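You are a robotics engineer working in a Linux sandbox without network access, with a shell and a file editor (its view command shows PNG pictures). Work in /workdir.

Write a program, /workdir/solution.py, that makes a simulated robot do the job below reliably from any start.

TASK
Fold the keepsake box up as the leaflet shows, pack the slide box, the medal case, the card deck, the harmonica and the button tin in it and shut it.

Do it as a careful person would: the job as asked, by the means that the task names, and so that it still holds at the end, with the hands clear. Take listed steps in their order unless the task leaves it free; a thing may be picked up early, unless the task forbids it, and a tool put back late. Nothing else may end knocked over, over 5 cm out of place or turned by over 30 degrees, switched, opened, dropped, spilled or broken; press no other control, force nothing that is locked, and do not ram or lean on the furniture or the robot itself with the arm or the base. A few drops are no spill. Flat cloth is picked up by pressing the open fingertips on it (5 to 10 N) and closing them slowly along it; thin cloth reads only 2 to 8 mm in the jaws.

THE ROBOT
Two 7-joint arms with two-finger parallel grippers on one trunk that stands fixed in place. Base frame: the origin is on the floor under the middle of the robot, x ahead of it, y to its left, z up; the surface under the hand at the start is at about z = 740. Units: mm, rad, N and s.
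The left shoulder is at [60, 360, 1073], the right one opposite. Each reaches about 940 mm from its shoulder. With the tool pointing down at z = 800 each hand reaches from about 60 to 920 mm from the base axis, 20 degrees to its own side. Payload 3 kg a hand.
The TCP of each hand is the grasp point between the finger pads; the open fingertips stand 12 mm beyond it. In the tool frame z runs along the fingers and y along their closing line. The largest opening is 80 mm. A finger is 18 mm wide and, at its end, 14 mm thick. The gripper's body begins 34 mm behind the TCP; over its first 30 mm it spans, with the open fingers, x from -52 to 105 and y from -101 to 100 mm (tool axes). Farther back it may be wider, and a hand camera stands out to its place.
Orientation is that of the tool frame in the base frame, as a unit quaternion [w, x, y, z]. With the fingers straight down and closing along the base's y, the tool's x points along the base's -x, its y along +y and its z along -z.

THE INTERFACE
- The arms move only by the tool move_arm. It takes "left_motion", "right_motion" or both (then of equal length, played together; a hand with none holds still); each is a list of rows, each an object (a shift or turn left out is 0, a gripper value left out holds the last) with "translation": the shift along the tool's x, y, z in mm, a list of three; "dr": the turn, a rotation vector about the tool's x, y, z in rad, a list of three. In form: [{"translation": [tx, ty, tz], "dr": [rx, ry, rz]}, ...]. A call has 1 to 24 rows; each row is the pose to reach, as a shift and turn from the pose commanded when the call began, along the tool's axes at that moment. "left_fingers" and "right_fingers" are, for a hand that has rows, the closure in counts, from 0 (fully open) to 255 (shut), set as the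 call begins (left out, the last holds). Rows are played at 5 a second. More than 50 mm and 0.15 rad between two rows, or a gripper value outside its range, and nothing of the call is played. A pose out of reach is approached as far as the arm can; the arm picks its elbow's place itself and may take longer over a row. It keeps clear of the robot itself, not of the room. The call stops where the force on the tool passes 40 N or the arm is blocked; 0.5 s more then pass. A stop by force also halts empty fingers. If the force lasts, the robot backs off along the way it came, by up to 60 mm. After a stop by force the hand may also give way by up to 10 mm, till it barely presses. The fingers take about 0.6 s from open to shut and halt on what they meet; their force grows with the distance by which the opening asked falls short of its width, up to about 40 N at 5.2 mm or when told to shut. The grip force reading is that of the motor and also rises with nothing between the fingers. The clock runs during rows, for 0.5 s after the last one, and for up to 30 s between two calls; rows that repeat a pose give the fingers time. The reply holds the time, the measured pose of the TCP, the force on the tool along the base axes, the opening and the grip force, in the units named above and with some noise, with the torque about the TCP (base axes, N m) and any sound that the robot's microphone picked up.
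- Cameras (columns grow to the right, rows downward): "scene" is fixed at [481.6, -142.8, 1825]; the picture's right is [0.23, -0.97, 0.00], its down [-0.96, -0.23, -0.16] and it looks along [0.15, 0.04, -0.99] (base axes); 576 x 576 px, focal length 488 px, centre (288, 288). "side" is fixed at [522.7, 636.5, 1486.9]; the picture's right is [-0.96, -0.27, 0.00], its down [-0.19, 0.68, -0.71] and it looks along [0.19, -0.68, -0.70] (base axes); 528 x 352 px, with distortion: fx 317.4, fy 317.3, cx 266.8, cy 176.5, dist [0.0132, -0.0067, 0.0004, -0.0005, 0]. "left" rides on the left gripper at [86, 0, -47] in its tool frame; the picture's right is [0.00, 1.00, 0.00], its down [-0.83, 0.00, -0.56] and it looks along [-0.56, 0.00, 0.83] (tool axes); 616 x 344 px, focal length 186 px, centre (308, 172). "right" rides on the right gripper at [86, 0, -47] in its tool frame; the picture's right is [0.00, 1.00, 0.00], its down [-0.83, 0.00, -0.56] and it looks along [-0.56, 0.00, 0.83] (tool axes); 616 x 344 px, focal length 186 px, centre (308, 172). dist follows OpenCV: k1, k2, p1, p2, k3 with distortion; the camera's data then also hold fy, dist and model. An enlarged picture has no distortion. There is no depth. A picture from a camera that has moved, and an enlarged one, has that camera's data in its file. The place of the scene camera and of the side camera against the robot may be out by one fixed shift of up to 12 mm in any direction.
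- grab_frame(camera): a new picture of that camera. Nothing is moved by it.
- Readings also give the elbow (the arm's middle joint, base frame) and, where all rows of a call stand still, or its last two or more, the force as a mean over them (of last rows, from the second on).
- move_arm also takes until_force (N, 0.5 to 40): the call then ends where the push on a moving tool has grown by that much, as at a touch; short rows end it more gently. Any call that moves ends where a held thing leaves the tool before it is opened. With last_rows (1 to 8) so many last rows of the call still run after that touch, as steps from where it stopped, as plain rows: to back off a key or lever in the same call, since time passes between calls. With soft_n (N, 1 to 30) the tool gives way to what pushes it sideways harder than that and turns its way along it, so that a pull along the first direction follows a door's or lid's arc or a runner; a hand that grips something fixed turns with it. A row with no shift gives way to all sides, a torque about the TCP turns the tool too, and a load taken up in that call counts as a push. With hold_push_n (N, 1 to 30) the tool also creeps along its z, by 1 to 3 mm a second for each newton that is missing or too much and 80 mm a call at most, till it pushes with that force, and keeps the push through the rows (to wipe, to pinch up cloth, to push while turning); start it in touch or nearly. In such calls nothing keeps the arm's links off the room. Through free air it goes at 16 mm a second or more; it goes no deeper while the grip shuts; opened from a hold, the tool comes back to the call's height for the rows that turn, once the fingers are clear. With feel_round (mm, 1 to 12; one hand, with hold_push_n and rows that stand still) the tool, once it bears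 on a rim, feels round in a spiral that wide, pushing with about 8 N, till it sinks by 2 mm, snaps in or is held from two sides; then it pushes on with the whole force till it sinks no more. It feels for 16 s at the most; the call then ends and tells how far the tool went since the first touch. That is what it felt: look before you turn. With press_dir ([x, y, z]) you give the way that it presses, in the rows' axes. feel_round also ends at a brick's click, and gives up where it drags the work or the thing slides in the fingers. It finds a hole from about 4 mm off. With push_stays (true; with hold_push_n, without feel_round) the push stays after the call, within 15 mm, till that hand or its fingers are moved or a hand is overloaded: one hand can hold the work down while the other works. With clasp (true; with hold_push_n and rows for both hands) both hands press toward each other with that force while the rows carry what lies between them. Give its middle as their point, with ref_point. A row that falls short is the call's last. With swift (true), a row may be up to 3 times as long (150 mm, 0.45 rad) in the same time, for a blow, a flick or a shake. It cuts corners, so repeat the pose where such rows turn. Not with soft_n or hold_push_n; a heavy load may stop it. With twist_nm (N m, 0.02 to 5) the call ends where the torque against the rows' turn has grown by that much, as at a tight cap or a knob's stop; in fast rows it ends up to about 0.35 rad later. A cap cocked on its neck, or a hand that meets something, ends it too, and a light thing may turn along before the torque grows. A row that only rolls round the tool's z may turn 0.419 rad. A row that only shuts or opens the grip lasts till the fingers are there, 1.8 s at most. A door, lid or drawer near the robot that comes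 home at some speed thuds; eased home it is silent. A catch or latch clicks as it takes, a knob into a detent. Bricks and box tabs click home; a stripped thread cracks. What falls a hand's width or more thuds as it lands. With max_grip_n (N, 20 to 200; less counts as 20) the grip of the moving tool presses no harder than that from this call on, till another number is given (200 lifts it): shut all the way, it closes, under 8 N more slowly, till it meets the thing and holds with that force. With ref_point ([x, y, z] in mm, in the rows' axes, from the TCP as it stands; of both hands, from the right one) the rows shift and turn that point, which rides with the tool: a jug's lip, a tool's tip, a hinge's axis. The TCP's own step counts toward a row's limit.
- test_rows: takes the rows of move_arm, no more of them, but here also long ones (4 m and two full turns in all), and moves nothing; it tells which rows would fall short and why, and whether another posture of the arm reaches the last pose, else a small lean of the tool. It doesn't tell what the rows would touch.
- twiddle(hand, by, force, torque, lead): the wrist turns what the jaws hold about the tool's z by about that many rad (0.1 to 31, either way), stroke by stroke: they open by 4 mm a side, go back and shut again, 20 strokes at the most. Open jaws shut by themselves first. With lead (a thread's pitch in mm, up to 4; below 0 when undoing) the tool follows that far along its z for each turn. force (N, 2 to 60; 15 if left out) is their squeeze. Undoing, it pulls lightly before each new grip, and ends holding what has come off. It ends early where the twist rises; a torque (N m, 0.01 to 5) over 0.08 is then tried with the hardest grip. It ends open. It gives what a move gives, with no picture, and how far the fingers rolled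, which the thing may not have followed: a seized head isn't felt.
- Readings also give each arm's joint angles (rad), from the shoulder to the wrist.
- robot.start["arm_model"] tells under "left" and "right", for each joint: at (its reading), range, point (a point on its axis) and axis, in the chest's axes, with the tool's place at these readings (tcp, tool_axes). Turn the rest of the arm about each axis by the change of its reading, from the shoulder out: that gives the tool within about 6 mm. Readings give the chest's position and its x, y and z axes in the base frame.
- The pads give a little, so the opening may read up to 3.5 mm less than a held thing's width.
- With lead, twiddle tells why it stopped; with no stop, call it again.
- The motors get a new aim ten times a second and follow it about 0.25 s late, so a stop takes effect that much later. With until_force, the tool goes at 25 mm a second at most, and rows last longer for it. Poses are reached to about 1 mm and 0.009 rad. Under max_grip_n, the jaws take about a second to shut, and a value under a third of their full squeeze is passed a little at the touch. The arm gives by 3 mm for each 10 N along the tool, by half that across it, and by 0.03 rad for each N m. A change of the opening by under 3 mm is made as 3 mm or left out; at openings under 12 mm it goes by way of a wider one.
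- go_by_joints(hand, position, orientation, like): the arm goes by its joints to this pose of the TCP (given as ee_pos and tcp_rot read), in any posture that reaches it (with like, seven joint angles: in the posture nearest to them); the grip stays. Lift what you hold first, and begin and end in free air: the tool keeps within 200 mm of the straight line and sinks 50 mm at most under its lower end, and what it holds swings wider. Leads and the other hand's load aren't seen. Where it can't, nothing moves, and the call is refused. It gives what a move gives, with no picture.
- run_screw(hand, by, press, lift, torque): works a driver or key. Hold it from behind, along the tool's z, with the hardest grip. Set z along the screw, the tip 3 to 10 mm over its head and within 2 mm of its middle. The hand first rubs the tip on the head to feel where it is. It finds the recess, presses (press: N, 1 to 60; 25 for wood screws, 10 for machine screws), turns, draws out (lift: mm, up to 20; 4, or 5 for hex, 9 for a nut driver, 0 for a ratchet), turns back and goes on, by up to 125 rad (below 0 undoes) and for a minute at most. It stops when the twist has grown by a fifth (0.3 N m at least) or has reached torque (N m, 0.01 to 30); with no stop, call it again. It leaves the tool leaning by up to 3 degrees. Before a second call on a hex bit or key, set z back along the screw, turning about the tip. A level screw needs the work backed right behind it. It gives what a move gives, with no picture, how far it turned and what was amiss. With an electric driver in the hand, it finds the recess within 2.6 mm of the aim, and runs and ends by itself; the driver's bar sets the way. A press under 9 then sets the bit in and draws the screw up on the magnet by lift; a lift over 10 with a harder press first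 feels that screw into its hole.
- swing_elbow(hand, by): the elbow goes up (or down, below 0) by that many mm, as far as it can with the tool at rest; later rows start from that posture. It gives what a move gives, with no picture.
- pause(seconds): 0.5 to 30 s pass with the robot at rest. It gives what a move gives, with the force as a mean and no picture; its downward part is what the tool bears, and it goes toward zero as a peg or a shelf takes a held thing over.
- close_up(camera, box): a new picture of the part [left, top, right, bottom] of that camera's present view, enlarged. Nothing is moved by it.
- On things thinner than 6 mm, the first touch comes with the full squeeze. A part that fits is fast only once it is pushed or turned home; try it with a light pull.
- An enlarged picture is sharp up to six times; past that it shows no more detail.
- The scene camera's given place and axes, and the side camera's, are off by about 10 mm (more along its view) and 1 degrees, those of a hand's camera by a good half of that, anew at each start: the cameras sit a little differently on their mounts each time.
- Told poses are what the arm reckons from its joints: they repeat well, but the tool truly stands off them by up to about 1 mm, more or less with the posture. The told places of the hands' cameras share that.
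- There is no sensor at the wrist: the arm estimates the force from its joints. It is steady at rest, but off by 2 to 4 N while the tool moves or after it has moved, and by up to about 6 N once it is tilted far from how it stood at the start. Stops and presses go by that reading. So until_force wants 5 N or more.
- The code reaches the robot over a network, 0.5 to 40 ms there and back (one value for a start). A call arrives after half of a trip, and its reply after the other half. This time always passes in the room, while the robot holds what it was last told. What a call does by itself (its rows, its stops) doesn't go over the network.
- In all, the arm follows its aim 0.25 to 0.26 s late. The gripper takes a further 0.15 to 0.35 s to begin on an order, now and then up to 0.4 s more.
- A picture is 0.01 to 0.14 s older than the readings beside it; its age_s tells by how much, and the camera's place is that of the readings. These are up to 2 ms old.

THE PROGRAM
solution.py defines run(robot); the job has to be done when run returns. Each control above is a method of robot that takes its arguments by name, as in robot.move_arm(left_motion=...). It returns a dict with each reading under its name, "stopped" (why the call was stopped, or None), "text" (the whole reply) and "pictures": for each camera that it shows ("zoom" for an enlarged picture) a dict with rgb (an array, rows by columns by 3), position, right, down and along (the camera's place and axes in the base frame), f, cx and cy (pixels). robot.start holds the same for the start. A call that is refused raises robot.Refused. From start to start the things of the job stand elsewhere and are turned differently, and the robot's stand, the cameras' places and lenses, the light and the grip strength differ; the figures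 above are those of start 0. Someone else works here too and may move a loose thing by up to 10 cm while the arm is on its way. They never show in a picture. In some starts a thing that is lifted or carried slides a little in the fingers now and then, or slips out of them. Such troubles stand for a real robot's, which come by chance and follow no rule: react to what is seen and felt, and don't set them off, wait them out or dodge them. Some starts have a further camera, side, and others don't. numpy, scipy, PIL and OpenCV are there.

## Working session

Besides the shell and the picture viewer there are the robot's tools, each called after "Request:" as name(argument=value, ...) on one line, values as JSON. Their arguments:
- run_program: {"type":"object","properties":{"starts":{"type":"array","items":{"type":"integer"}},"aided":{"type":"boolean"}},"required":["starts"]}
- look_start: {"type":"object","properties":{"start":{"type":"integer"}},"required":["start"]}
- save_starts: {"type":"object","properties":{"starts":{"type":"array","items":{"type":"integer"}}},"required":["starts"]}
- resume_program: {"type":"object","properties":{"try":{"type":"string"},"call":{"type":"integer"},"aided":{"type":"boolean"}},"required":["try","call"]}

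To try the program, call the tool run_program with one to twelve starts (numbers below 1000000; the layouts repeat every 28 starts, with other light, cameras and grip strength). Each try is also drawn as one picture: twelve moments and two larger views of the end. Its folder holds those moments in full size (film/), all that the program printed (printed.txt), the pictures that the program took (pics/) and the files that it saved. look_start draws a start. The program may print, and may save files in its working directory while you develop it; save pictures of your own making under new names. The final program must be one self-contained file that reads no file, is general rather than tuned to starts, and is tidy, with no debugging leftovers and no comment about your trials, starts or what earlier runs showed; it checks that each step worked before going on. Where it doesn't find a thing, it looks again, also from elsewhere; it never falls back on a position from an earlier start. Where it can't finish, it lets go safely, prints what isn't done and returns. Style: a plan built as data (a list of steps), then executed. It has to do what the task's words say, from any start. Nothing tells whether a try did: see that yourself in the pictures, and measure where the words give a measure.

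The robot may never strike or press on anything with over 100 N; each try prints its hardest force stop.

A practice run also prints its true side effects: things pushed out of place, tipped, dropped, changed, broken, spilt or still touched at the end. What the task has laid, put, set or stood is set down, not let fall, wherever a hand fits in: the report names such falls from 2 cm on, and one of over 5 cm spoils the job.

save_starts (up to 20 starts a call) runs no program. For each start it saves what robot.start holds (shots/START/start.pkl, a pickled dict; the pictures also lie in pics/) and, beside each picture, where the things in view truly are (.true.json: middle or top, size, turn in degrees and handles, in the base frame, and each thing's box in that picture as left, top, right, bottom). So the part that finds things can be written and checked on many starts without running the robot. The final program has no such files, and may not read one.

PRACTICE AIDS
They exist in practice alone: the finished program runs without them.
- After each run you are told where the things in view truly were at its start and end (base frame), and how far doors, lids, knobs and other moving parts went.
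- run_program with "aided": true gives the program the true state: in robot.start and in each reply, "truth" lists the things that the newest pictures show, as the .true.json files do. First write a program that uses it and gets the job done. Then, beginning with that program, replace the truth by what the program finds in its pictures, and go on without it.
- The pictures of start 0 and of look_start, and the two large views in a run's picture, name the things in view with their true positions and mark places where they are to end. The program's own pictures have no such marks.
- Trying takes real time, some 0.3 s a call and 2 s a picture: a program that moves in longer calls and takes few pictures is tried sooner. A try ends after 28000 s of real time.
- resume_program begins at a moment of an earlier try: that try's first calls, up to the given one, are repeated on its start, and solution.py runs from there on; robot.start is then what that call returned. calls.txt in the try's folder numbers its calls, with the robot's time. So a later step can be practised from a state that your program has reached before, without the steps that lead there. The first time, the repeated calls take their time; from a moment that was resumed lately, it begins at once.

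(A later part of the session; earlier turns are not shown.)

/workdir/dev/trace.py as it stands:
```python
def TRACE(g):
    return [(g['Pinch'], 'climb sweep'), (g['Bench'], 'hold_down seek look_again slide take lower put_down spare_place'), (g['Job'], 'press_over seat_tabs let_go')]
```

```bash
cd /workdir && cat src/f_job.py
```

```text
# ----------------------------------------------------------------------------------- the job

GOOD_FIT = 0.6      # this share of the blank's silhouette has to fit the picture
GRID = np.stack(np.meshgrid(np.arange(380.0, 1000, 5), np.arange(-760.0, 760, 5), indexing='ij'), axis=-1)


class Bench:
    """Seeing what lies on the table, and moving it about."""

    def __init__(self, robot):
        self.arms = Arms(robot)
        self.cameras = {hand: Camera() for hand in HANDS}
        self.gain = {}                  # of each gripper, in N for each mm that it falls short
        self.blank = Blank()
        self.work = Blank()             # where the blank is to lie while it is folded
        self.bare = np.zeros(GRID.shape[:2], bool)
        self.edge = None                # the x of the table's front edge
        self.places = {}                # of the keepsakes: x, y and yaw
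        self.packed = set()
        self.held = None                # the hand and the keepsake in it
        self.holder = None              # the hand that presses the blank down

    def view(self, hand):
        picture = self.arms.picture(hand)
        load = ()
        if self.held and self.held[0] == hand:
            load = (body(self.held[1], (0, 0, 0), -TABLE - 9 - TIP, 8) - [0, 0, 4]) * [1, 1, -1]
        return View(picture, self.cameras[hand], self.arms.flip, self.arms.pose(hand), self.arms.gap(hand), load)

    def overviews(self, x=500.0, y=250.0, height=320.0):
        for hand in HANDS:
            self.arms.travel(hand, (np.array([x, y * SIDE[hand], TABLE + height]), DOWN), gap=0)
        return [self.view(hand) for hand in HANDS]

    # ---- the blank

    def find_blank(self):
        for spot in ((500, 250, 320), (580, 300, 290), (450, 220, 340)):
            state, share = search_blank(self.overviews(*spot), self.blank.state)
            if share > 0.2:
                break
        else:
            raise GiveUp('the blank is not to be seen')
        if abs(state[2]) > 90 and not self.places:
            self.arms.mirror()
            self.cameras = {hand: self.cameras[OTHER[hand]] for hand in HANDS}
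            state[1:3] = -state[1], wrap(180 - state[2])
        self.blank.state = state

    def tune_camera(self, hand):
        """Work out how the hand's camera sits, from high and low looks at the flat blank, and how hard it grips."""
        camera = self.cameras[hand]
        for _ in range(3):
            self.arms.take_turn(hand)
            views, squeezes = [], []
            for yaw, x, y, height in ((0, -20, -110, 230), (75, 0, -90, 150), (90, -90, -30, 85), (0, -50, 110, 110),
                                      (-75, 0, 100, 150), (-90, -90, -30, 85)):
                spot = self.blank.point(x, 70 + (100 + y) * SIDE[hand], height)
                self.arms.travel(hand, (self.within_reach(hand, spot), rz(yaw * SIDE[hand]) @ DOWN), gap=0, height=85)
                views.append(self.view(hand))
                squeezes.append(self.arms.read(hand, 'finger_force'))
            self.gain[hand] = float(np.clip(np.median(squeezes) / 8.2, 2, 5))
            state, _ = coarse_pose(views, self.blank.state, 16, 3)
            for view in views:
                view.balance(state)
            for _ in range(3):
                state, share = fine_fit(views, state, pose_doubt(), camera)
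            if share > 0.8:
                self.blank.state = state
                return
            camera.mount = np.zeros(6)
            self.find_blank()
        raise GiveUp(f'the pictures of the {hand} camera do not agree')

    def measure(self, views, spans=None):
        """Fit the blank to the views; spans gives the hinges that have moved, each with its possible range."""
        spans = spans or {}
        doubt = pose_doubt(2.5, 0.8) + np.where(self.blank.state != 0, 2.0, 0.0)
        doubt[[INDEX[hinge] for hinge in spans]] = 12.0
        fits = []
        for step in (0, 8, 40):
            state = self.blank.state
            if step:
                state, _ = coarse_pose(views, state, step, 2 if step < 10 else 4)
            trials = [state]
            for hinge, span in spans.items():
                trials = [bent for trial in trials
                          for bent in coarse_angles(views, trial, hinge, *span)[:3 if len(trials) == 1 else 1]]
            fits += [(*fine_fit(views, trial, doubt), 0.05 * rank) for rank, trial in enumerate(trials)]
            state, share, _ = max(fits, key=lambda fit: fit[1] - fit[2])
            if share > 0.88:
                break
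        if share > GOOD_FIT:
            self.blank.state = state
        return share > GOOD_FIT

    def look(self, hand, poses, spans=None, gap=None):
        """Measure the blank from the poses that poses() gives for it, and end at the last of them."""
        for attempt in range(5):
            before = self.blank.state.copy()
            views = []
            for point, rotation in poses():
                self.arms.travel(hand, (self.within_reach(hand, point), rotation), gap, height=80)
                views.append(self.view(hand))
            if self.measure(views, spans):
                change = abs(self.blank.state - before)
                if max(change[:2]) < 15 and change[2] < 4:
                    return
            else:
                self.look_again(hand, spans, attempt)
        raise GiveUp('the blank is lost from sight')

    def look_again(self, hand, spans, attempt):
        """Look for the blank from higher up."""
        spot = self.blank.point(-80, 160 if hand == 'left' else 0, 220 + 30 * attempt)
        self.arms.travel(hand, (self.within_reach(hand, spot), DOWN))
        views = [self.view(hand)]
        if not self.measure(views, spans):
            state, share = search_blank(views, self.blank.state)
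            if share > 0.3:
                self.blank.state = state

    def hover(self, x, y, height, yaw=0.0):
        """The pose with the fingertips at this point of the blank's frame, pointing down."""
        return tip_pose(self.blank.point(x, y, height), self.blank.axes @ rz(yaw) @ DOWN)

    def off_place(self):
        """How far the blank is from its work place."""
        return max(np.linalg.norm(self.blank.point(0, y) - self.work.point(0, y)) for y in (-100, 250))

    def drag(self, hand, handle, thickness, leeway):
        """Draw the blank to its work place by a wall; handle() gives the hand's pose astride that wall."""
        arms, blank = self.arms, self.blank
        for _ in range(5):
            if self.off_place() < leeway:
                return
            self.clear_way()
            arms.take_turn(hand)
            self.look(hand, lambda: [raised(handle(), 80)], gap=36)
            if self.off_place() < leeway or any(self.in_the_way(*item) for item in self.places.items()):
                continue
            p, r = handle()
            arms.move(hand, [(p - 40 * r[:, 2], r)])
            if not arms.touch(hand, (p, r), 9):
                arms.grip(hand, 0, rows=6, max_grip_n=20)
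                if abs(arms.gap(hand) - thickness) < 3:
                    blank.state[:3] = self.work.state[:3]
                    arms.move(hand, [handle()], step=12, swing=2)
                arms.grip(hand, 36, max_grip_n=200)
            arms.shift(hand, -40 * arms.aim[hand][1][:, 2])
            self.look(hand, lambda: [raised(handle(), 80)])
        raise GiveUp('the blank cannot be drawn to where the hands reach it')

    def settle(self, leeway=12.0):
        """Bring the blank back to its work place by the near side wall."""
        hand = self.hand_for(self.blank.point(-100, 0))

        def handle():
            crease = Crease(self.blank, 'near side', hand)
            out, height = 38 * unit(crease.angle)
            return crease.point(out, HALF_CARD + height), crease.tilted(crease.angle - 90)

        self.drag(hand, handle, 3.5, leeway)

    def hold_down(self, hand, y, force=25):
        """Keep the blank down with the shut fingers of one hand, which leans away from the other."""
        def pose(height):
            rotation = self.blank.axes @ rx(-15 * SIDE[hand]) @ rz(-90 * SIDE[hand]) @ DOWN
            return tip_pose(self.blank.point(0, y, height), rotation, x=HALF_FINGER)

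        self.arms.take_turn(hand)
        self.look(hand, lambda: [pose(115)], gap=0)
        self.arms.move(hand, [pose(15), pose(6)])
        self.holder = hand
        self.arms.bear(hand, self.arms.force(hand) + force * UP)

    def release(self):
        if self.holder:
            hand, self.holder = self.holder, None
            self.arms.rise(hand, 110)

    # ---- the keepsakes

    def survey(self):
        """Find the table's edge, its bare parts and the keepsakes, and choose the work place."""
        for spot in ((540, 300, 300), (650, 400, 260), (560, 220, 220)):
            views = self.overviews(*spot)
            for view in views:
                pixels, seen = view.project(np.insert(GRID, 2, TABLE, axis=-1))
                self.bare |= seen & (view.sample(view.table, pixels) > 0.9)
            self.edge = float(GRID[np.argmax(self.bare.sum(axis=1) > 30), 0, 0])
            for name in THINGS:
                if name not in self.places:
                    self.sight(name, views, self.on_table)
            if len(self.places) == len(THINGS):
                return self.choose_work_place()
        raise GiveUp('not found: ' + ', '.join(name for name in THINGS if name not in self.places))

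    def choose_work_place(self):
        self.work.state[:2] = max(600.0, self.edge + 85), -30.0

    def on_table(self, point):
        return self.edge < point[0] < 1050 and abs(point[1]) < 720

    def floor_at(self, point):
        """How high over the table a keepsake lies there."""
        x, y, _ = self.blank.local(np.array([*point[:2], TABLE]))
        under = [THINGS[name].height for name in self.packed
                 if np.linalg.norm(footprint(name, self.places[name]) - point[:2], axis=1).min() < 10]
        return 3.0 + max(under, default=0) if abs(x) < 100 and -105 < y < 360 else 0.0

    def sight(self, name, views, allowed, floor=0.0):
        """Note where the views show the keepsake; False if they do not."""
        best = 0.0
        for view in views:
            pose, fit = find_thing(view, name, self.blank.state, self.edge, allowed, floor)
            if fit > 0.4 and fit - np.linalg.norm(pose[:2] - view.origin[:2]) / 2000 > best:
                best = fit - np.linalg.norm(pose[:2] - view.origin[:2]) / 2000
                self.places[name] = pose
        if best and is_round(name):
            spot = self.places[name][:2]
            yaw = max(range(-90, 91, 30), key=lambda yaw: min(self.finger_room(name, [*spot, yaw]), 10) - abs(yaw) / 100)
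            self.places[name] = np.append(spot, yaw)
        return best > 0

    def seek(self, name):
        """Look for a keepsake that is not where it was."""
        last = self.places[name]
        hand = self.hand_for(last)
        spots = [(last[0] - 60, np.clip(last[1], -420, 420), 200), (540, 300 * SIDE[hand], 300),
                 (*self.blank.point(-70, 0)[:2], 220), (640, 400 * SIDE[hand], 260), (540, -150 * SIDE[hand], 300)]
        self.arms.take_turn(hand)
        for x, y, height in spots:
            self.arms.travel(hand, (self.within_reach(hand, (max(x, 450), y, TABLE + height), 740), DOWN), gap=0)
            if self.sight(name, [self.view(hand)], self.on_table):
                return
        raise GiveUp(f'the {name} is lost from sight')

    @staticmethod
    def hand_for(point):
        return 'left' if point[1] > 40 else 'right'

    @staticmethod
    def within_reach(hand, point, most=REACH - 10):
        way = np.array(point[:2]) - SHOULDER[hand][:2]
        return np.append(SHOULDER[hand][:2] + way * min(1.0, most / np.linalg.norm(way)), point[2])

    def room_round(self, points, name):
        """The least distance, in plan, from the points to any standing card or any other keepsake on the same level."""
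        card = faces(self.blank.state)[1]
        others = [footprint(other, place) for other, place in self.places.items()
                  if other != name and (other not in self.packed or self.floor_at(self.places[name]) < 10)]
        things = np.concatenate([card[card[:, 2] > TABLE + 12, :2], *others])
        return np.linalg.norm(points[:, None] - things, axis=2).min()

    def finger_room(self, name, place):
        """How much the open fingers have to spare beside the keepsake."""
        across = (THINGS[name].width / 2 + 14) * unit(place[2] + 90)
        return self.room_round(place[:2] + np.outer([-1, 1], across), name) - 11

    def in_the_way(self, name, place):
        """Whether the blank, on its way to the work place, or the hands there would meet the keepsake."""
        if name in self.packed:
            return False
        points = footprint(name, place)
        now, goal = self.blank.state[:3], self.work.state[:3]
        gaps = [distance_to_blank(points, now + (goal - now) * part) for part in np.linspace(0, 1, 9)]
        by_handle = np.linalg.norm(points - self.blank.point(-160, 0)[:2], axis=1).min() < 35
        return gaps[-1] < 30 or min(gaps) < min(12, gaps[0] - 3) or by_handle

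    def spare_place(self, hand, name):
        """A place on the table for the keepsake that is near, out of the way and not by an end of the table."""
        table = np.zeros(self.bare.shape, np.uint8)
        cv2.drawContours(table, cv2.findContours(np.uint8(self.bare), cv2.RETR_EXTERNAL, cv2.CHAIN_APPROX_NONE)[0], -1, 1, -1)
        low, high = GRID[0, np.flatnonzero(table.sum(axis=0) > 20)[[0, -1]], 1]
        thing = THINGS[name]
        table = cv2.erode(table, np.ones((int(thing.length + 30) // 5 | 1, int(thing.width + 30) // 5 | 1)))
        options = []
        for spot in GRID[::3, ::3][table[::3, ::3] > 0]:
            if not 380 < reach(hand, spot) < 745 or spot[1] * SIDE[hand] > 600:
                continue
            place = np.append(spot, 0.0)
            points = footprint(name, place)
            gap = min(distance_to_blank(points, self.work.state), distance_to_blank(points, self.blank.state) + 15)
            room = self.room_round(points, name) if gap > 36 else 0
            if room > 25:
                by_end = 115 - min(spot[1] - low, high - spot[1])
                cramped = np.maximum(0, [by_end, 60 - gap, 45 - room]) @ [20, 5, 5]
                options.append((np.linalg.norm(spot - self.places[name][:2]) + cramped, place))
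        for _, place in sorted(options, key=lambda option: option[0]):
            if not self.in_the_way(name, place):
                return place
        raise GiveUp(f'there is no room to put the {name} aside')

    def clear_way(self):
        """Put aside the keepsakes that lie where the blank is to be folded."""
        for name in THINGS:
            for _ in range(4):
                if not self.in_the_way(name, self.places[name]):
                    break
                hand = self.approach(name)
                place = self.spare_place(hand, name)
                if self.take(hand, name):
                    self.put_down(hand, name, place, clearance=28)

    def grasp_pose(self, hand, name, place, floor):
        yaw = wrap(place[2], 180)
        if abs(yaw) > 80:
            yaw = wrap(yaw + 90 * SIDE[hand], 180) - 90 * SIDE[hand]
        return tip_pose([place[0], place[1], TABLE + floor + 9], rz(yaw) @ DOWN)

    def approach(self, name):
        """Bring a hand over the keepsake, ready to take it, and return that hand."""
        arms = self.arms
        for attempt in range(10):
            place = self.places[name]
            hand, floor = self.hand_for(place), self.floor_at(place)
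            arms.take_turn(hand)
            far = reach(hand, place) > REACH
            if far:
                pose = self.within_reach(hand, (*place[:2], TABLE + 120), 750), rz(heading(place - SHOULDER[hand])) @ DOWN
            else:
                pose = raised(self.grasp_pose(hand, name, place, floor), 90)
            arms.travel(hand, pose, gap=min(80, THINGS[name].width + 18))
            if not self.sight(name, [self.view(hand)], lambda spot: np.linalg.norm(spot - place[:2]) < 130, floor):
                self.seek(name)
                continue
            change, place = self.places[name] - place, self.places[name]
            if far and reach(hand, place) > REACH:
                self.slide(hand, name, self.nearer_spot(hand, name))
            elif not far and np.linalg.norm(change[:2]) < 15 and abs(wrap(change[2], 180)) < 10:
                if self.finger_room(name, place) > 0 or attempt > 5:
                    return hand
                self.slide(hand, name, self.freer_spot(name))
        raise GiveUp(f'the {name} cannot be reached')

    def nearer_spot(self, hand, name):
        """Where a keepsake can be slid to, so that the hand reaches it."""
        place = self.places[name]

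        def option(swerve):
            ways = place[:2] - np.outer(np.arange(5, 260, 5), unit(heading(place - SHOULDER[hand]) + swerve))
            path = ways[:np.argmax([reach(hand, way) < REACH - 25 for way in ways]) + 1]
            room = min(self.room_round(path, name), distance_to_blank(path, self.blank.state) + 30)
            return min(room, radius(name) + 30) - abs(swerve) / 10, path[-1]

        return max(map(option, range(-45, 46, 15)), key=lambda option: option[0])[1]

    def freer_spot(self, name):
        """Where a keepsake can be slid to, so that the fingers fit beside it."""
        def merit(shift):
            place = self.places[name] + [*shift, 0]
            room = min(self.finger_room(name, place), self.room_round(footprint(name, place), name), 12)
            return room - np.linalg.norm(shift) / 20 - 50 * (place[0] < self.edge + 40)

        shifts = [length * unit(angle) for length in (14, 28) for angle in range(0, 360, 30)]
        return self.places[name][:2] + max(shifts, key=merit)

    def slide(self, hand, name, end):
        """Slide a keepsake to end with a fingertip on its top."""
        arms, place = self.arms, self.places[name]
        lean = np.clip((reach(hand, place) - 770) / 3.3, 8, 35)
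        rotation = rz(heading(place - SHOULDER[hand])) @ ry(-lean) @ DOWN
        pose = tip_pose([*place[:2], TABLE + self.floor_at(place) + THINGS[name].height], rotation, x=HALF_FINGER)
        arms.move(hand, [(pose[0] + 80 * UP + 30 * arms.inward(hand), rotation), raised(pose, 40), raised(pose, 15),
                         raised(pose, 3)], gap=0)
        arms.bear(hand, arms.force(hand) + 12 * UP, steps=5)
        arms.shift(hand, np.append(end - place[:2], 0), step=8)
        arms.rise(hand, 60)
        self.places[name] = np.append(end, place[2])

    def holds(self, hand, name):
        return abs(self.arms.gap(hand) - THINGS[name].width + 1) < 5

    def take(self, hand, name):
        """Grip the keepsake that the hand hovers over; False if that failed."""
        arms, place = self.arms, self.places[name]
        pose = self.grasp_pose(hand, name, place, self.floor_at(place))
        if abs(wrap(heading(pose[1][:, 0]) - heading(arms.aim[hand][1][:, 0]))) > 90:
            pose = pose[0], rz(180) @ pose[1]
        arms.move(hand, [raised(pose, 50), raised(pose, 22)])
        if arms.touch(hand, pose, 9):
            arms.shift(hand, 3 * UP)
        arms.grip(hand, 0, rows=6, max_grip_n=20)
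        if self.holds(hand, name):
            self.held = hand, name
            return True
        arms.grip(hand, min(80, arms.gap(hand) + 15), max_grip_n=200)
        arms.rise(hand, 70)
        return False

    def lower(self, hand, name, pose):
        """Set the held keepsake down at pose and let go; False if it came to rest on something else."""
        arms = self.arms
        arms.touch(hand, raised(pose, -1), 7)
        if arms.pose(hand)[0][2] > pose[0][2] + 12:
            arms.shift(hand, 8 * UP)
            return False
        arms.grip(hand, arms.gap(hand) + 7.5, max_grip_n=200)
        self.held = None
        arms.move(hand, [raised(pose, 25), raised(pose, 100)], step=25)
        return True

    def put_down(self, hand, name, place, clearance):
        """Carry the held keepsake to a place on the table."""
        pose = self.grasp_pose(hand, name, place, 0.0)
        self.arms.travel(hand, raised(pose, clearance), height=clearance + 9 + TIP)
        if not self.holds(hand, name):
            self.held = None
            self.seek(name)
        elif self.lower(hand, name, pose):
            self.places[name] = place
            if not self.sight(name, [self.view(hand)], lambda spot: np.linalg.norm(spot - place[:2]) < 100):
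                self.seek(name)
        else:
            raise Stopped(f'the {name} does not come down on the table')
```

```bash
cd /workdir && cat src/g_fold.py
```

```text
# The roll of the inner wall: y and z of the inner fingertip's edge, the hand's lean and its gap.
ROLL = ((-150, 70, 36, 45), (-122, 58, 36, 45), (-99, 57, 36, 45), (-85, 61, 36, 45), (-72.5, 64, 36, 45),
        (-68, 53, 27, 46), (-68.5, 43.5, 19, 42.5), (-72, 34.5, 11, 37.5), (-76, 26, 3, 33))

# The tucking in of the flap: the angles of the lid and the flap that the fingers are set for.
TUCK = ((73, 15), (73, 35), (73, 55), (73, 75), (73, 92), (74, 112), (78, 110), (81, 106), (83, 101))


def along_front(angle):
    """The direction, as (y, z), of a front panel that has been raised by angle."""
    return unit(180 - angle)


class Job(Bench):
    """The steps of the leaflet, and the packing."""

    def raise_panel(self, name, aim, least):
        """Fold a panel up till it stays at about aim, and at least at least."""
        hand = self.hand_for(self.blank.point(*PANELS[name].hinge))

        def poses():
            crease = Crease(self.blank, name, hand)
            return [crease.above(-170, 82), crease.above(-5, 72)]

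        goal, swept = aim / SET, None
        for _ in range(14):
            self.arms.take_turn(hand)
            self.look(hand, poses, {name: (-4, 124)}, gap=80)
            crease = Crease(self.blank, name, hand)
            if crease.angle > least:
                return
            if swept == goal:
                goal = min(goal + (aim - crease.angle) / SET, 178)
            if name != 'near side' and self.off_place() > (25 if reach(hand, crease.origin) < REACH - 15 else 12):
                self.settle()
                swept = None
                continue
            pinch = Pinch(self.arms, hand, crease, self.gain[hand])
            try:
                swept = pinch.sweep(goal) if crease.length * unit(crease.angle)[1] > 23 else pinch.climb()
            except Stopped:
                swept = None
            pinch.leave()
        raise GiveUp(f'the {name} does not stay up')

    def crease_sides(self):
        """Press both side walls far over, so that they stay upright."""
        self.settle(leeway=20)
        self.hold_down('left', 240)
        for name in ('far side', 'near side'):
            def poses():
                crease = Crease(self.blank, name, 'right')
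                return [crease.above(-150, 90), crease.above(0, 85)]

            ears = [name.replace('side', end + ' ear') for end in ('front', 'back')]
            self.look('right', poses, {name: (40, 124)}, gap=0)
            for goal in (160, 164, 168):
                if self.blank[name] < 90:
                    self.press_over('right', Crease(self.blank, name, 'right'), goal)
                    self.blank[ears[0]] = self.blank[ears[1]] = -42
                    self.look('right', poses, {name: (40, 124), ears[1]: (-56, 4)})
            if self.blank[name] < 84:
                raise GiveUp(f'the {name} leans out')
        self.release()

    def press_over(self, hand, crease, goal, most=31):
        """Push a standing wall inward with shut fingers, then press on its edge till it is at goal."""
        arms = self.arms

        def pose(angle, radius, off=0.0):
            out, height = radius * unit(angle) + (HALF_CARD + off) * unit(angle - 90)
            return crease.pose(crease.point(out, HALF_CARD + height), 0, 0)

        start = pose(crease.angle, 43, 11)
        arms.move(hand, [raised(start, 45), start])
        zero = arms.force(hand)
        arms.move(hand, [pose(90, 43), pose(105, 43), pose(120, 46), pose(130, 52), pose(135, 56)], step=8)
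        for _ in range(14):
            height = arms.pose(hand)[0][2] - TIP - TABLE - 2.8
            angle = 180 - np.degrees(np.arcsin(np.clip(height / crease.length, 0, 1)))
            if angle > goal:
                break
            shift = arms.trim(hand, zero + most * UP, 3.5)
            lead = (crease.point(crease.length * unit(angle + 3)[0] + FINGER - 5, 0) - arms.pose(hand)[0]) @ crease.out
            arms.move(hand, [(arms.aim[hand][0] + shift + (np.clip(lead, -3, 3) - shift @ crease.out) * crease.out,
                              crease.level)] * 3)
        arms.pause(4)
        arms.move(hand, [pose(150, 47), pose(135, 43), pose(120, 43), pose(105, 43), pose(90, 43, 3)], step=6)
        arms.rise(hand, 45)

    def fold_ears(self, end, aim):
        """Swing the two ears of one end in, while the other hand keeps the blank down."""
        hand, sign = ('left', 1) if end == 'back' else ('right', -1)
        self.settle(leeway=20)
        self.hold_down(OTHER[hand], -185 if end == 'back' else 220)
        for side, across in (('far', 1), ('near', -1)):
            name = f'{side} {end} ear'

            def pose(angle, off=0.0):
                rotation = self.blank.axes @ rx(-20 * sign) @ DOWN
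                along, normal = unit(angle - 90), unit(angle)
                spot = (42 if angle > 0 else 30) * along - (HALF_CARD + off) * normal
                spot[0] -= HALF_FINGER * np.clip(5 * normal[0], -1, 1)
                if angle < 0:
                    spot[0] = 59.8 * along[0] - HALF_CARD - HALF_FINGER - off
                point = self.blank.point(across * (101.6 - spot[0]), sign * (103.2 - spot[1]), 20)
                return tip_pose(point, rotation, y=-sign * FINGER)

            def poses():
                return [self.hover(across * 90, sign * 110, 110)]

            for attempt in range(4):
                self.look(hand, poses, {name: (-56, 100)}, gap=0)
                if self.blank[name] > 45:
                    break
                if attempt == 3:
                    raise GiveUp(f'the {name} does not stay in')
                first = min(self.blank[name] - 6, -10)
                self.arms.move(hand, [raised(pose(first, 6), 60), pose(first, 6)])
                goal = aim / SET
                path = (first / 2, 1, 10, 20, 30, 45, 60, 75, 90, 105, 120, 135, goal)
                self.arms.move(hand, [pose(angle) for angle in path], step=7)
                self.arms.pause(4)
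                self.arms.move(hand, [pose(angle) for angle in (130, 110, 90, 75)], step=8)
                self.arms.rise(hand, 60)
                self.blank[name], self.blank[f'{side} side'] = aim, 89
            self.blank[name] = aim
        self.arms.park(hand)
        self.release()

    def look_at_front(self, spans):
        self.arms.straighten('right')
        self.look('right', lambda: [self.hover(0, -240, 100), self.hover(0, -140, 130)], spans, gap=56)

    def raise_front(self):
        """Lift the front wall, with the standing inner wall as its handle."""
        arms, blank = self.arms, self.blank
        self.settle(leeway=20)
        self.hold_down('left', 220)
        for _ in range(4):
            self.look_at_front({'front wall': (-2, 94), 'wall top': (10, 110)})
            low = blank['front wall']
            if low > 33:
                return

            def pose(angle, out=0.0):
                handle = 75 + angle / 3
                y, z = [-106.5, HALF_CARD] + 51.1 * along_front(angle) + (36.5 + out) * along_front(handle)
                return blank.point(0, y, z), blank.axes @ rx(90 - handle) @ DOWN

            arms.move('right', [raised(pose(low, 45), 30), pose(low, 45), pose(low)])
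            arms.grip('right', 0, rows=6, max_grip_n=20)
            if 1 < arms.gap('right') < 6:
                arms.move('right', [pose(angle) for angle in np.linspace(low, 88, 8)], step=4)
                arms.pause(4)
                arms.move('right', [pose(75), pose(62)], step=5)
                blank['front wall'], blank['wall top'] = 46, 43
            arms.grip('right', 44, max_grip_n=200)
            arms.rise('right', 60)
        raise GiveUp('the front wall does not stay up')

    def jaws(self, y, z, lean, gap):
        """The pose with the right hand astride the front wall, its inner fingertip's edge at (y, z)."""
        return tip_pose(self.blank.point(0, y, z), self.blank.axes @ rx(lean) @ DOWN, y=gap / 2)

    def roll_inner_wall(self):
        """Stand the front wall up with the outer finger, and roll the inner wall down with the inner one."""
        if not self.holder:
            self.hold_down('left', 220)
        self.arms.travel('right', self.jaws(-172, 80, 36, 45), gap=45, height=135)
        for y, z, lean, gap in ROLL:
            self.arms.move('right', [self.jaws(y, z, lean, gap)], gap, step=6, swing=3.5)
        self.release()

    def seat_tabs(self):
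        """Pinch the double wall and rock the hand, which works the tabs into their slots, then press them home."""
        arms, blank = self.arms, self.blank
        clicks = arms.clicks

        def pinch(lean):
            return blank.point(0, -103.2, 26), blank.axes @ rx(lean) @ DOWN

        arms.move('right', [self.jaws(-78, 14, -12, 35)], gap=35, step=8, swing=3.5)
        arms.move('right', [pinch(-12)] * 5, gap=0, step=3, max_grip_n=24)
        for _ in range(4):
            if arms.clicks == clicks:
                arms.move('right', [pinch(3), pinch(3), pinch(-12), pinch(-12)], swing=2)
        arms.grip('right', 32, max_grip_n=200)
        arms.move('right', [pinch(0)], swing=4)
        arms.bear('right', arms.force('right') + 26 * UP, limit=3)
        arms.pause(2)
        arms.move('right', [pinch(0)], step=4)
        arms.grip('right', 32 if arms.clicks > clicks else 80)
        arms.rise('right', 70)
        return arms.clicks > clicks

    def lock_front(self):
        """Roll the inner wall over the ears, and press its tabs into their slots."""
        blank = self.blank
        for attempt in range(5):
            if attempt or not self.holder:
                self.look_at_front({'front wall': (30, 94), 'inner wall': (0, 110)})
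            if blank['front wall'] < 82:
                self.roll_inner_wall()
            else:
                self.arms.travel('right', self.jaws(-70, 30, 0, 50), gap=50)
            blank['front wall'], blank['wall top'], blank['inner wall'] = 89, 70, 50
            if self.seat_tabs():
                blank['wall top'] = blank['inner wall'] = 90
                self.look_at_front({'front wall': (30, 94)})
                if blank['front wall'] > 82:
                    return
        raise GiveUp('the tabs of the front wall do not catch')

    # ---- packing

    def is_packed(self, name):
        corners = self.blank.local(body(name, self.places[name]))
        return bool((abs(corners[:, :2]) < 104).all())

    def pack(self, name):
        """Lay a keepsake in its place in the box."""
        arms, blank = self.arms, self.blank
        x, y, yaw = THINGS[name].spot
        for _ in range(6):
            hand = self.approach(name)
            if not self.take(hand, name):
                continue

            def pose(height=0.0, nudge=0.0):
                return self.hover(*([x, y] + nudge * unit(yaw)), 12 + height, -yaw * SIDE[hand])

            arms.shift(hand, 15 * UP, step=8)
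            self.look(hand, lambda: [self.hover(0, 0, 72), pose(60)])
            if not self.holds(hand, name):
                self.held = None
                self.seek(name)
                continue
            for nudge in (0, 7, -7, 14, -14):
                arms.move(hand, [pose(arms.aim[hand][0][2] - pose()[0][2], nudge)])
                if self.lower(hand, name, pose(0, nudge)):
                    break
            else:
                raise Stopped(f'the {name} does not go down in the box')
            self.places[name] = np.append(blank.point(x, y)[:2], blank.yaw + yaw)
            if not self.sight(name, [self.view(hand)], lambda spot: self.floor_at(spot) > 0, 3.0):
                self.seek(name)
            if self.is_packed(name):
                self.packed.add(name)
                return
        raise GiveUp(f'the {name} is not in the box')

    # ---- the lid

    def draw_box_along(self):
        """Draw the box by its front wall to where both hands reach the lid."""
        self.work.state[:3] = max(620.0, self.edge + 85), -205.0, 0.0
        self.drag('right', lambda: self.hover(0, -103.2, 38), 9.5, 15)

    def lid_point(self, back, lid, length):
        """The point (y, z) that lies at length along the lid."""
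        return [106.5, HALF_CARD] + 51.1 * unit(back) + length * unit(back + lid)

    def backing(self, x, y, z, lean):
        """The left hand's pose for leaning its shut fingers on the box from behind."""
        return tip_pose(self.blank.point(x, y, z), self.blank.axes @ rx(-lean) @ rz(-90) @ DOWN, x=-HALF_FINGER)

    def raise_lid(self):
        """Stand the back wall and the lid up, with the flap as a handle, and back them with the left hand."""
        arms, blank = self.arms, self.blank
        arms.take_turn('right')
        if blank['back wall']:
            self.look('right', lambda: [self.hover(-210, 60, 260)], {'back wall': (0, 90), 'lid': (0, 70)}, gap=50)
        else:
            self.look('right', lambda: [self.hover(-60, 280, 130, 30)], gap=50)
        first = np.array([blank['back wall'], blank['lid'], min(55, blank['back wall'] + blank['lid'] + blank['flap'] - 75)])

        def pose(part, out=0.0):
            back, lid, lean = first + ([88, 10, 50] - first) * [part, min(1, 3.5 * part), part]
            y, z = self.lid_point(back, lid, 203.5) + (30 + out) * unit(90 + lean)
            return blank.point(-30, y, z), blank.axes @ rx(lean) @ ry(-15) @ DOWN

        arms.move('right', [pose(0, 70), pose(0)])
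        arms.grip('right', 0, rows=6, max_grip_n=20)
        if 1 < arms.gap('right') < 7:
            blank['back wall'], blank['lid'] = 45, 8
            arms.move('right', [pose(part) for part in np.linspace(0, 1, 16)[1:]], step=12)
        if not 1 < arms.gap('right') < 7:
            raise Stopped('the flap is not in the fingers')
        self.holder = 'left'
        arms.move('left', [self.backing(-65, 220, 130, 55)], gap=0)
        arms.move('left', [self.backing(-65, 120, 112, 55), self.backing(-65, 102.5, 112, 55)], step=12)
        arms.pause(2)
        arms.grip('right', 60, max_grip_n=200)
        arms.move('right', [pose(1, 55)], gap=80)
        blank['back wall'], blank['lid'], blank['flap'] = 86, 7, 47
        self.look('right', lambda: [self.hover(-40, -90, 260)], {'lid': (-4, 36)})

    def straddle(self, lid, flap, back=45.0, gap=None, lean=None):
        """The right hand's pose and gap with one fingertip on the lid and the other on the flap."""
        on_lid = self.lid_point(88, lid, 203 - back) + HALF_CARD * unit(lid - 2)
        on_flap = self.lid_point(88, lid, 203) + 22 * unit(88 + lid + flap) + HALF_CARD * unit(lid + flap - 2)
        gap = gap or float(np.linalg.norm(on_lid - on_flap))
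        lean = heading(on_lid - on_flap) if lean is None else lean
        return tip_pose(self.blank.point(35, *on_lid), self.blank.axes @ rx(lean) @ DOWN, y=gap / 2), gap

    def lid_slope(self):
        """Look by how many degrees the lid stands open."""
        self.blank['back wall'], self.blank['flap'] = 88, 87
        self.look('right', lambda: [self.hover(-120, -95, 170)], {'lid': (56, 96)}, gap=80)
        return 180 - self.blank['back wall'] - self.blank['lid']

    def tuck_flap(self):
        """Bring the lid down and tuck its flap in behind the front wall, with the left hand as a stop for the box."""
        arms = self.arms
        if not self.holder:
            self.raise_lid()
        start, _ = self.straddle(1, 105, 18, 80, -8)
        arms.travel('right', start, height=start[0][2] + 70 - TABLE)
        arms.move('right', [self.straddle(lid, 105, 18 + lid / 5, 80, -8)[0] for lid in (8, 16, 24, 32)], step=12)
        arms.move('left', [self.backing(-65, 122, 112, 55), self.backing(30, 122, 40, 35),
                           self.backing(30, 109.3, 40, 35)], step=12)
        for _ in range(3):
            arms.move('right', [self.straddle(lid, 105, 25, 80, -10)[0] for lid in (40, 48, 56, 62, 68, 73)], step=12)
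            for lid, flap in TUCK:
                pose, gap = self.straddle(lid, flap)
                arms.move('right', [pose] * 2, gap, step=10, swing=3.5)
            pose, gap = self.straddle(*TUCK[-1], gap=gap + 8)
            arms.move('right', [pose] * 3, gap)
            arms.rise('right', 110)
            self.blank['lid'] = 86
            if self.lid_slope() < 14:
                return
            arms.lift('right', 230)
        raise GiveUp('the flap does not go in')

    def press_lid(self):
        """Press the lid flush with the walls."""
        arms = self.arms
        for _ in range(3):
            arms.travel('right', self.hover(0, -60, 85), gap=0, height=135)
            arms.touch('right', self.hover(0, -60, 53), 14)
            arms.pause(4)
            arms.rise('right', 60)
            if self.holder:
                self.holder = None
                arms.shift('left', self.blank.axes @ [0, 60, 0])
                arms.park('left')
            self.blank['lid'] = 92
            if self.lid_slope() < 3.5:
                return
        raise GiveUp('the lid does not stay shut')

    def let_go(self):
        """Put down what is held, open the fingers and take both hands clear, the one that holds the blank last."""
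        arms = self.arms
        for hand in sorted(HANDS, key=lambda hand: hand == self.holder):
            try:
                if self.held and self.held[0] == hand and self.holds(hand, self.held[1]):
                    name = self.held[1]
                    self.put_down(hand, name, self.places[name], clearance=62)
                if arms.gap(hand) > 1:
                    arms.grip(hand, 80, max_grip_n=200)
                arms.park(hand)
            except (Stopped, GiveUp):
                continue
        self.held = self.holder = None

    def stand_clear(self):
        for hand in HANDS:
            self.arms.park(hand)


PLAN = [
    ('find the blank', Job.find_blank),
    ('tune the left camera', Job.tune_camera, 'left'),
    ('tune the right camera', Job.tune_camera, 'right'),
    ('find the keepsakes', Job.survey),
    ('make room', Job.clear_way),
    ('raise the near side wall', Job.raise_panel, 'near side', 73, 62),
    ('draw the blank into reach', Job.settle),
    ('raise the far side wall', Job.raise_panel, 'far side', 73, 62),
    ('crease the side walls upright', Job.crease_sides),
    ('fold the back ears in', Job.fold_ears, 'back', 88),
    ('fold the front ears in', Job.fold_ears, 'front', 85),
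    ('crease the inner wall', Job.raise_panel, 'wall top', 66, 52),
    ('raise the front wall', Job.raise_front),
    ('roll the inner wall into its slots', Job.lock_front),
    ('raise the far wing', Job.raise_panel, 'far wing', 97, 91),
    ('raise the near wing', Job.raise_panel, 'near wing', 97, 91),
    ('raise the flap', Job.raise_panel, 'flap', 58, 48),
    *[(f'pack the {name}', Job.pack, name) for name in THINGS],
    ('draw the box along', Job.draw_box_along),
    ('raise the back wall and the lid', Job.raise_lid),
    ('bring the lid down and tuck its flap in', Job.tuck_flap),
    ('press the lid shut', Job.press_lid),
    ('take the hands clear', Job.stand_clear),
]


def carry_out(job, action, arguments, tries=3):
    """Do one step; where a move of it is stopped, let go and begin it anew."""
    for _ in range(tries):
        try:
            return action(job, *arguments)
        except Stopped as stop:
            why = stop
            job.let_go()
    raise GiveUp(why)


def run(robot):
    job = Job(robot)
    for number, (_, action, *arguments) in enumerate(PLAN):
        try:
            carry_out(job, action, arguments)
        except (GiveUp, robot.Refused) as why:
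            job.let_go()
            print(f'Gave up: {why}. Not done: ' + '; '.join(step[0] for step in PLAN[number:]))
            return
    print('The box is folded, packed and shut.')
```

```bash
cd /workdir && python3 dev/mk.py && wc -l solution.py && nproc
```

```text
1984 solution.py
2
```

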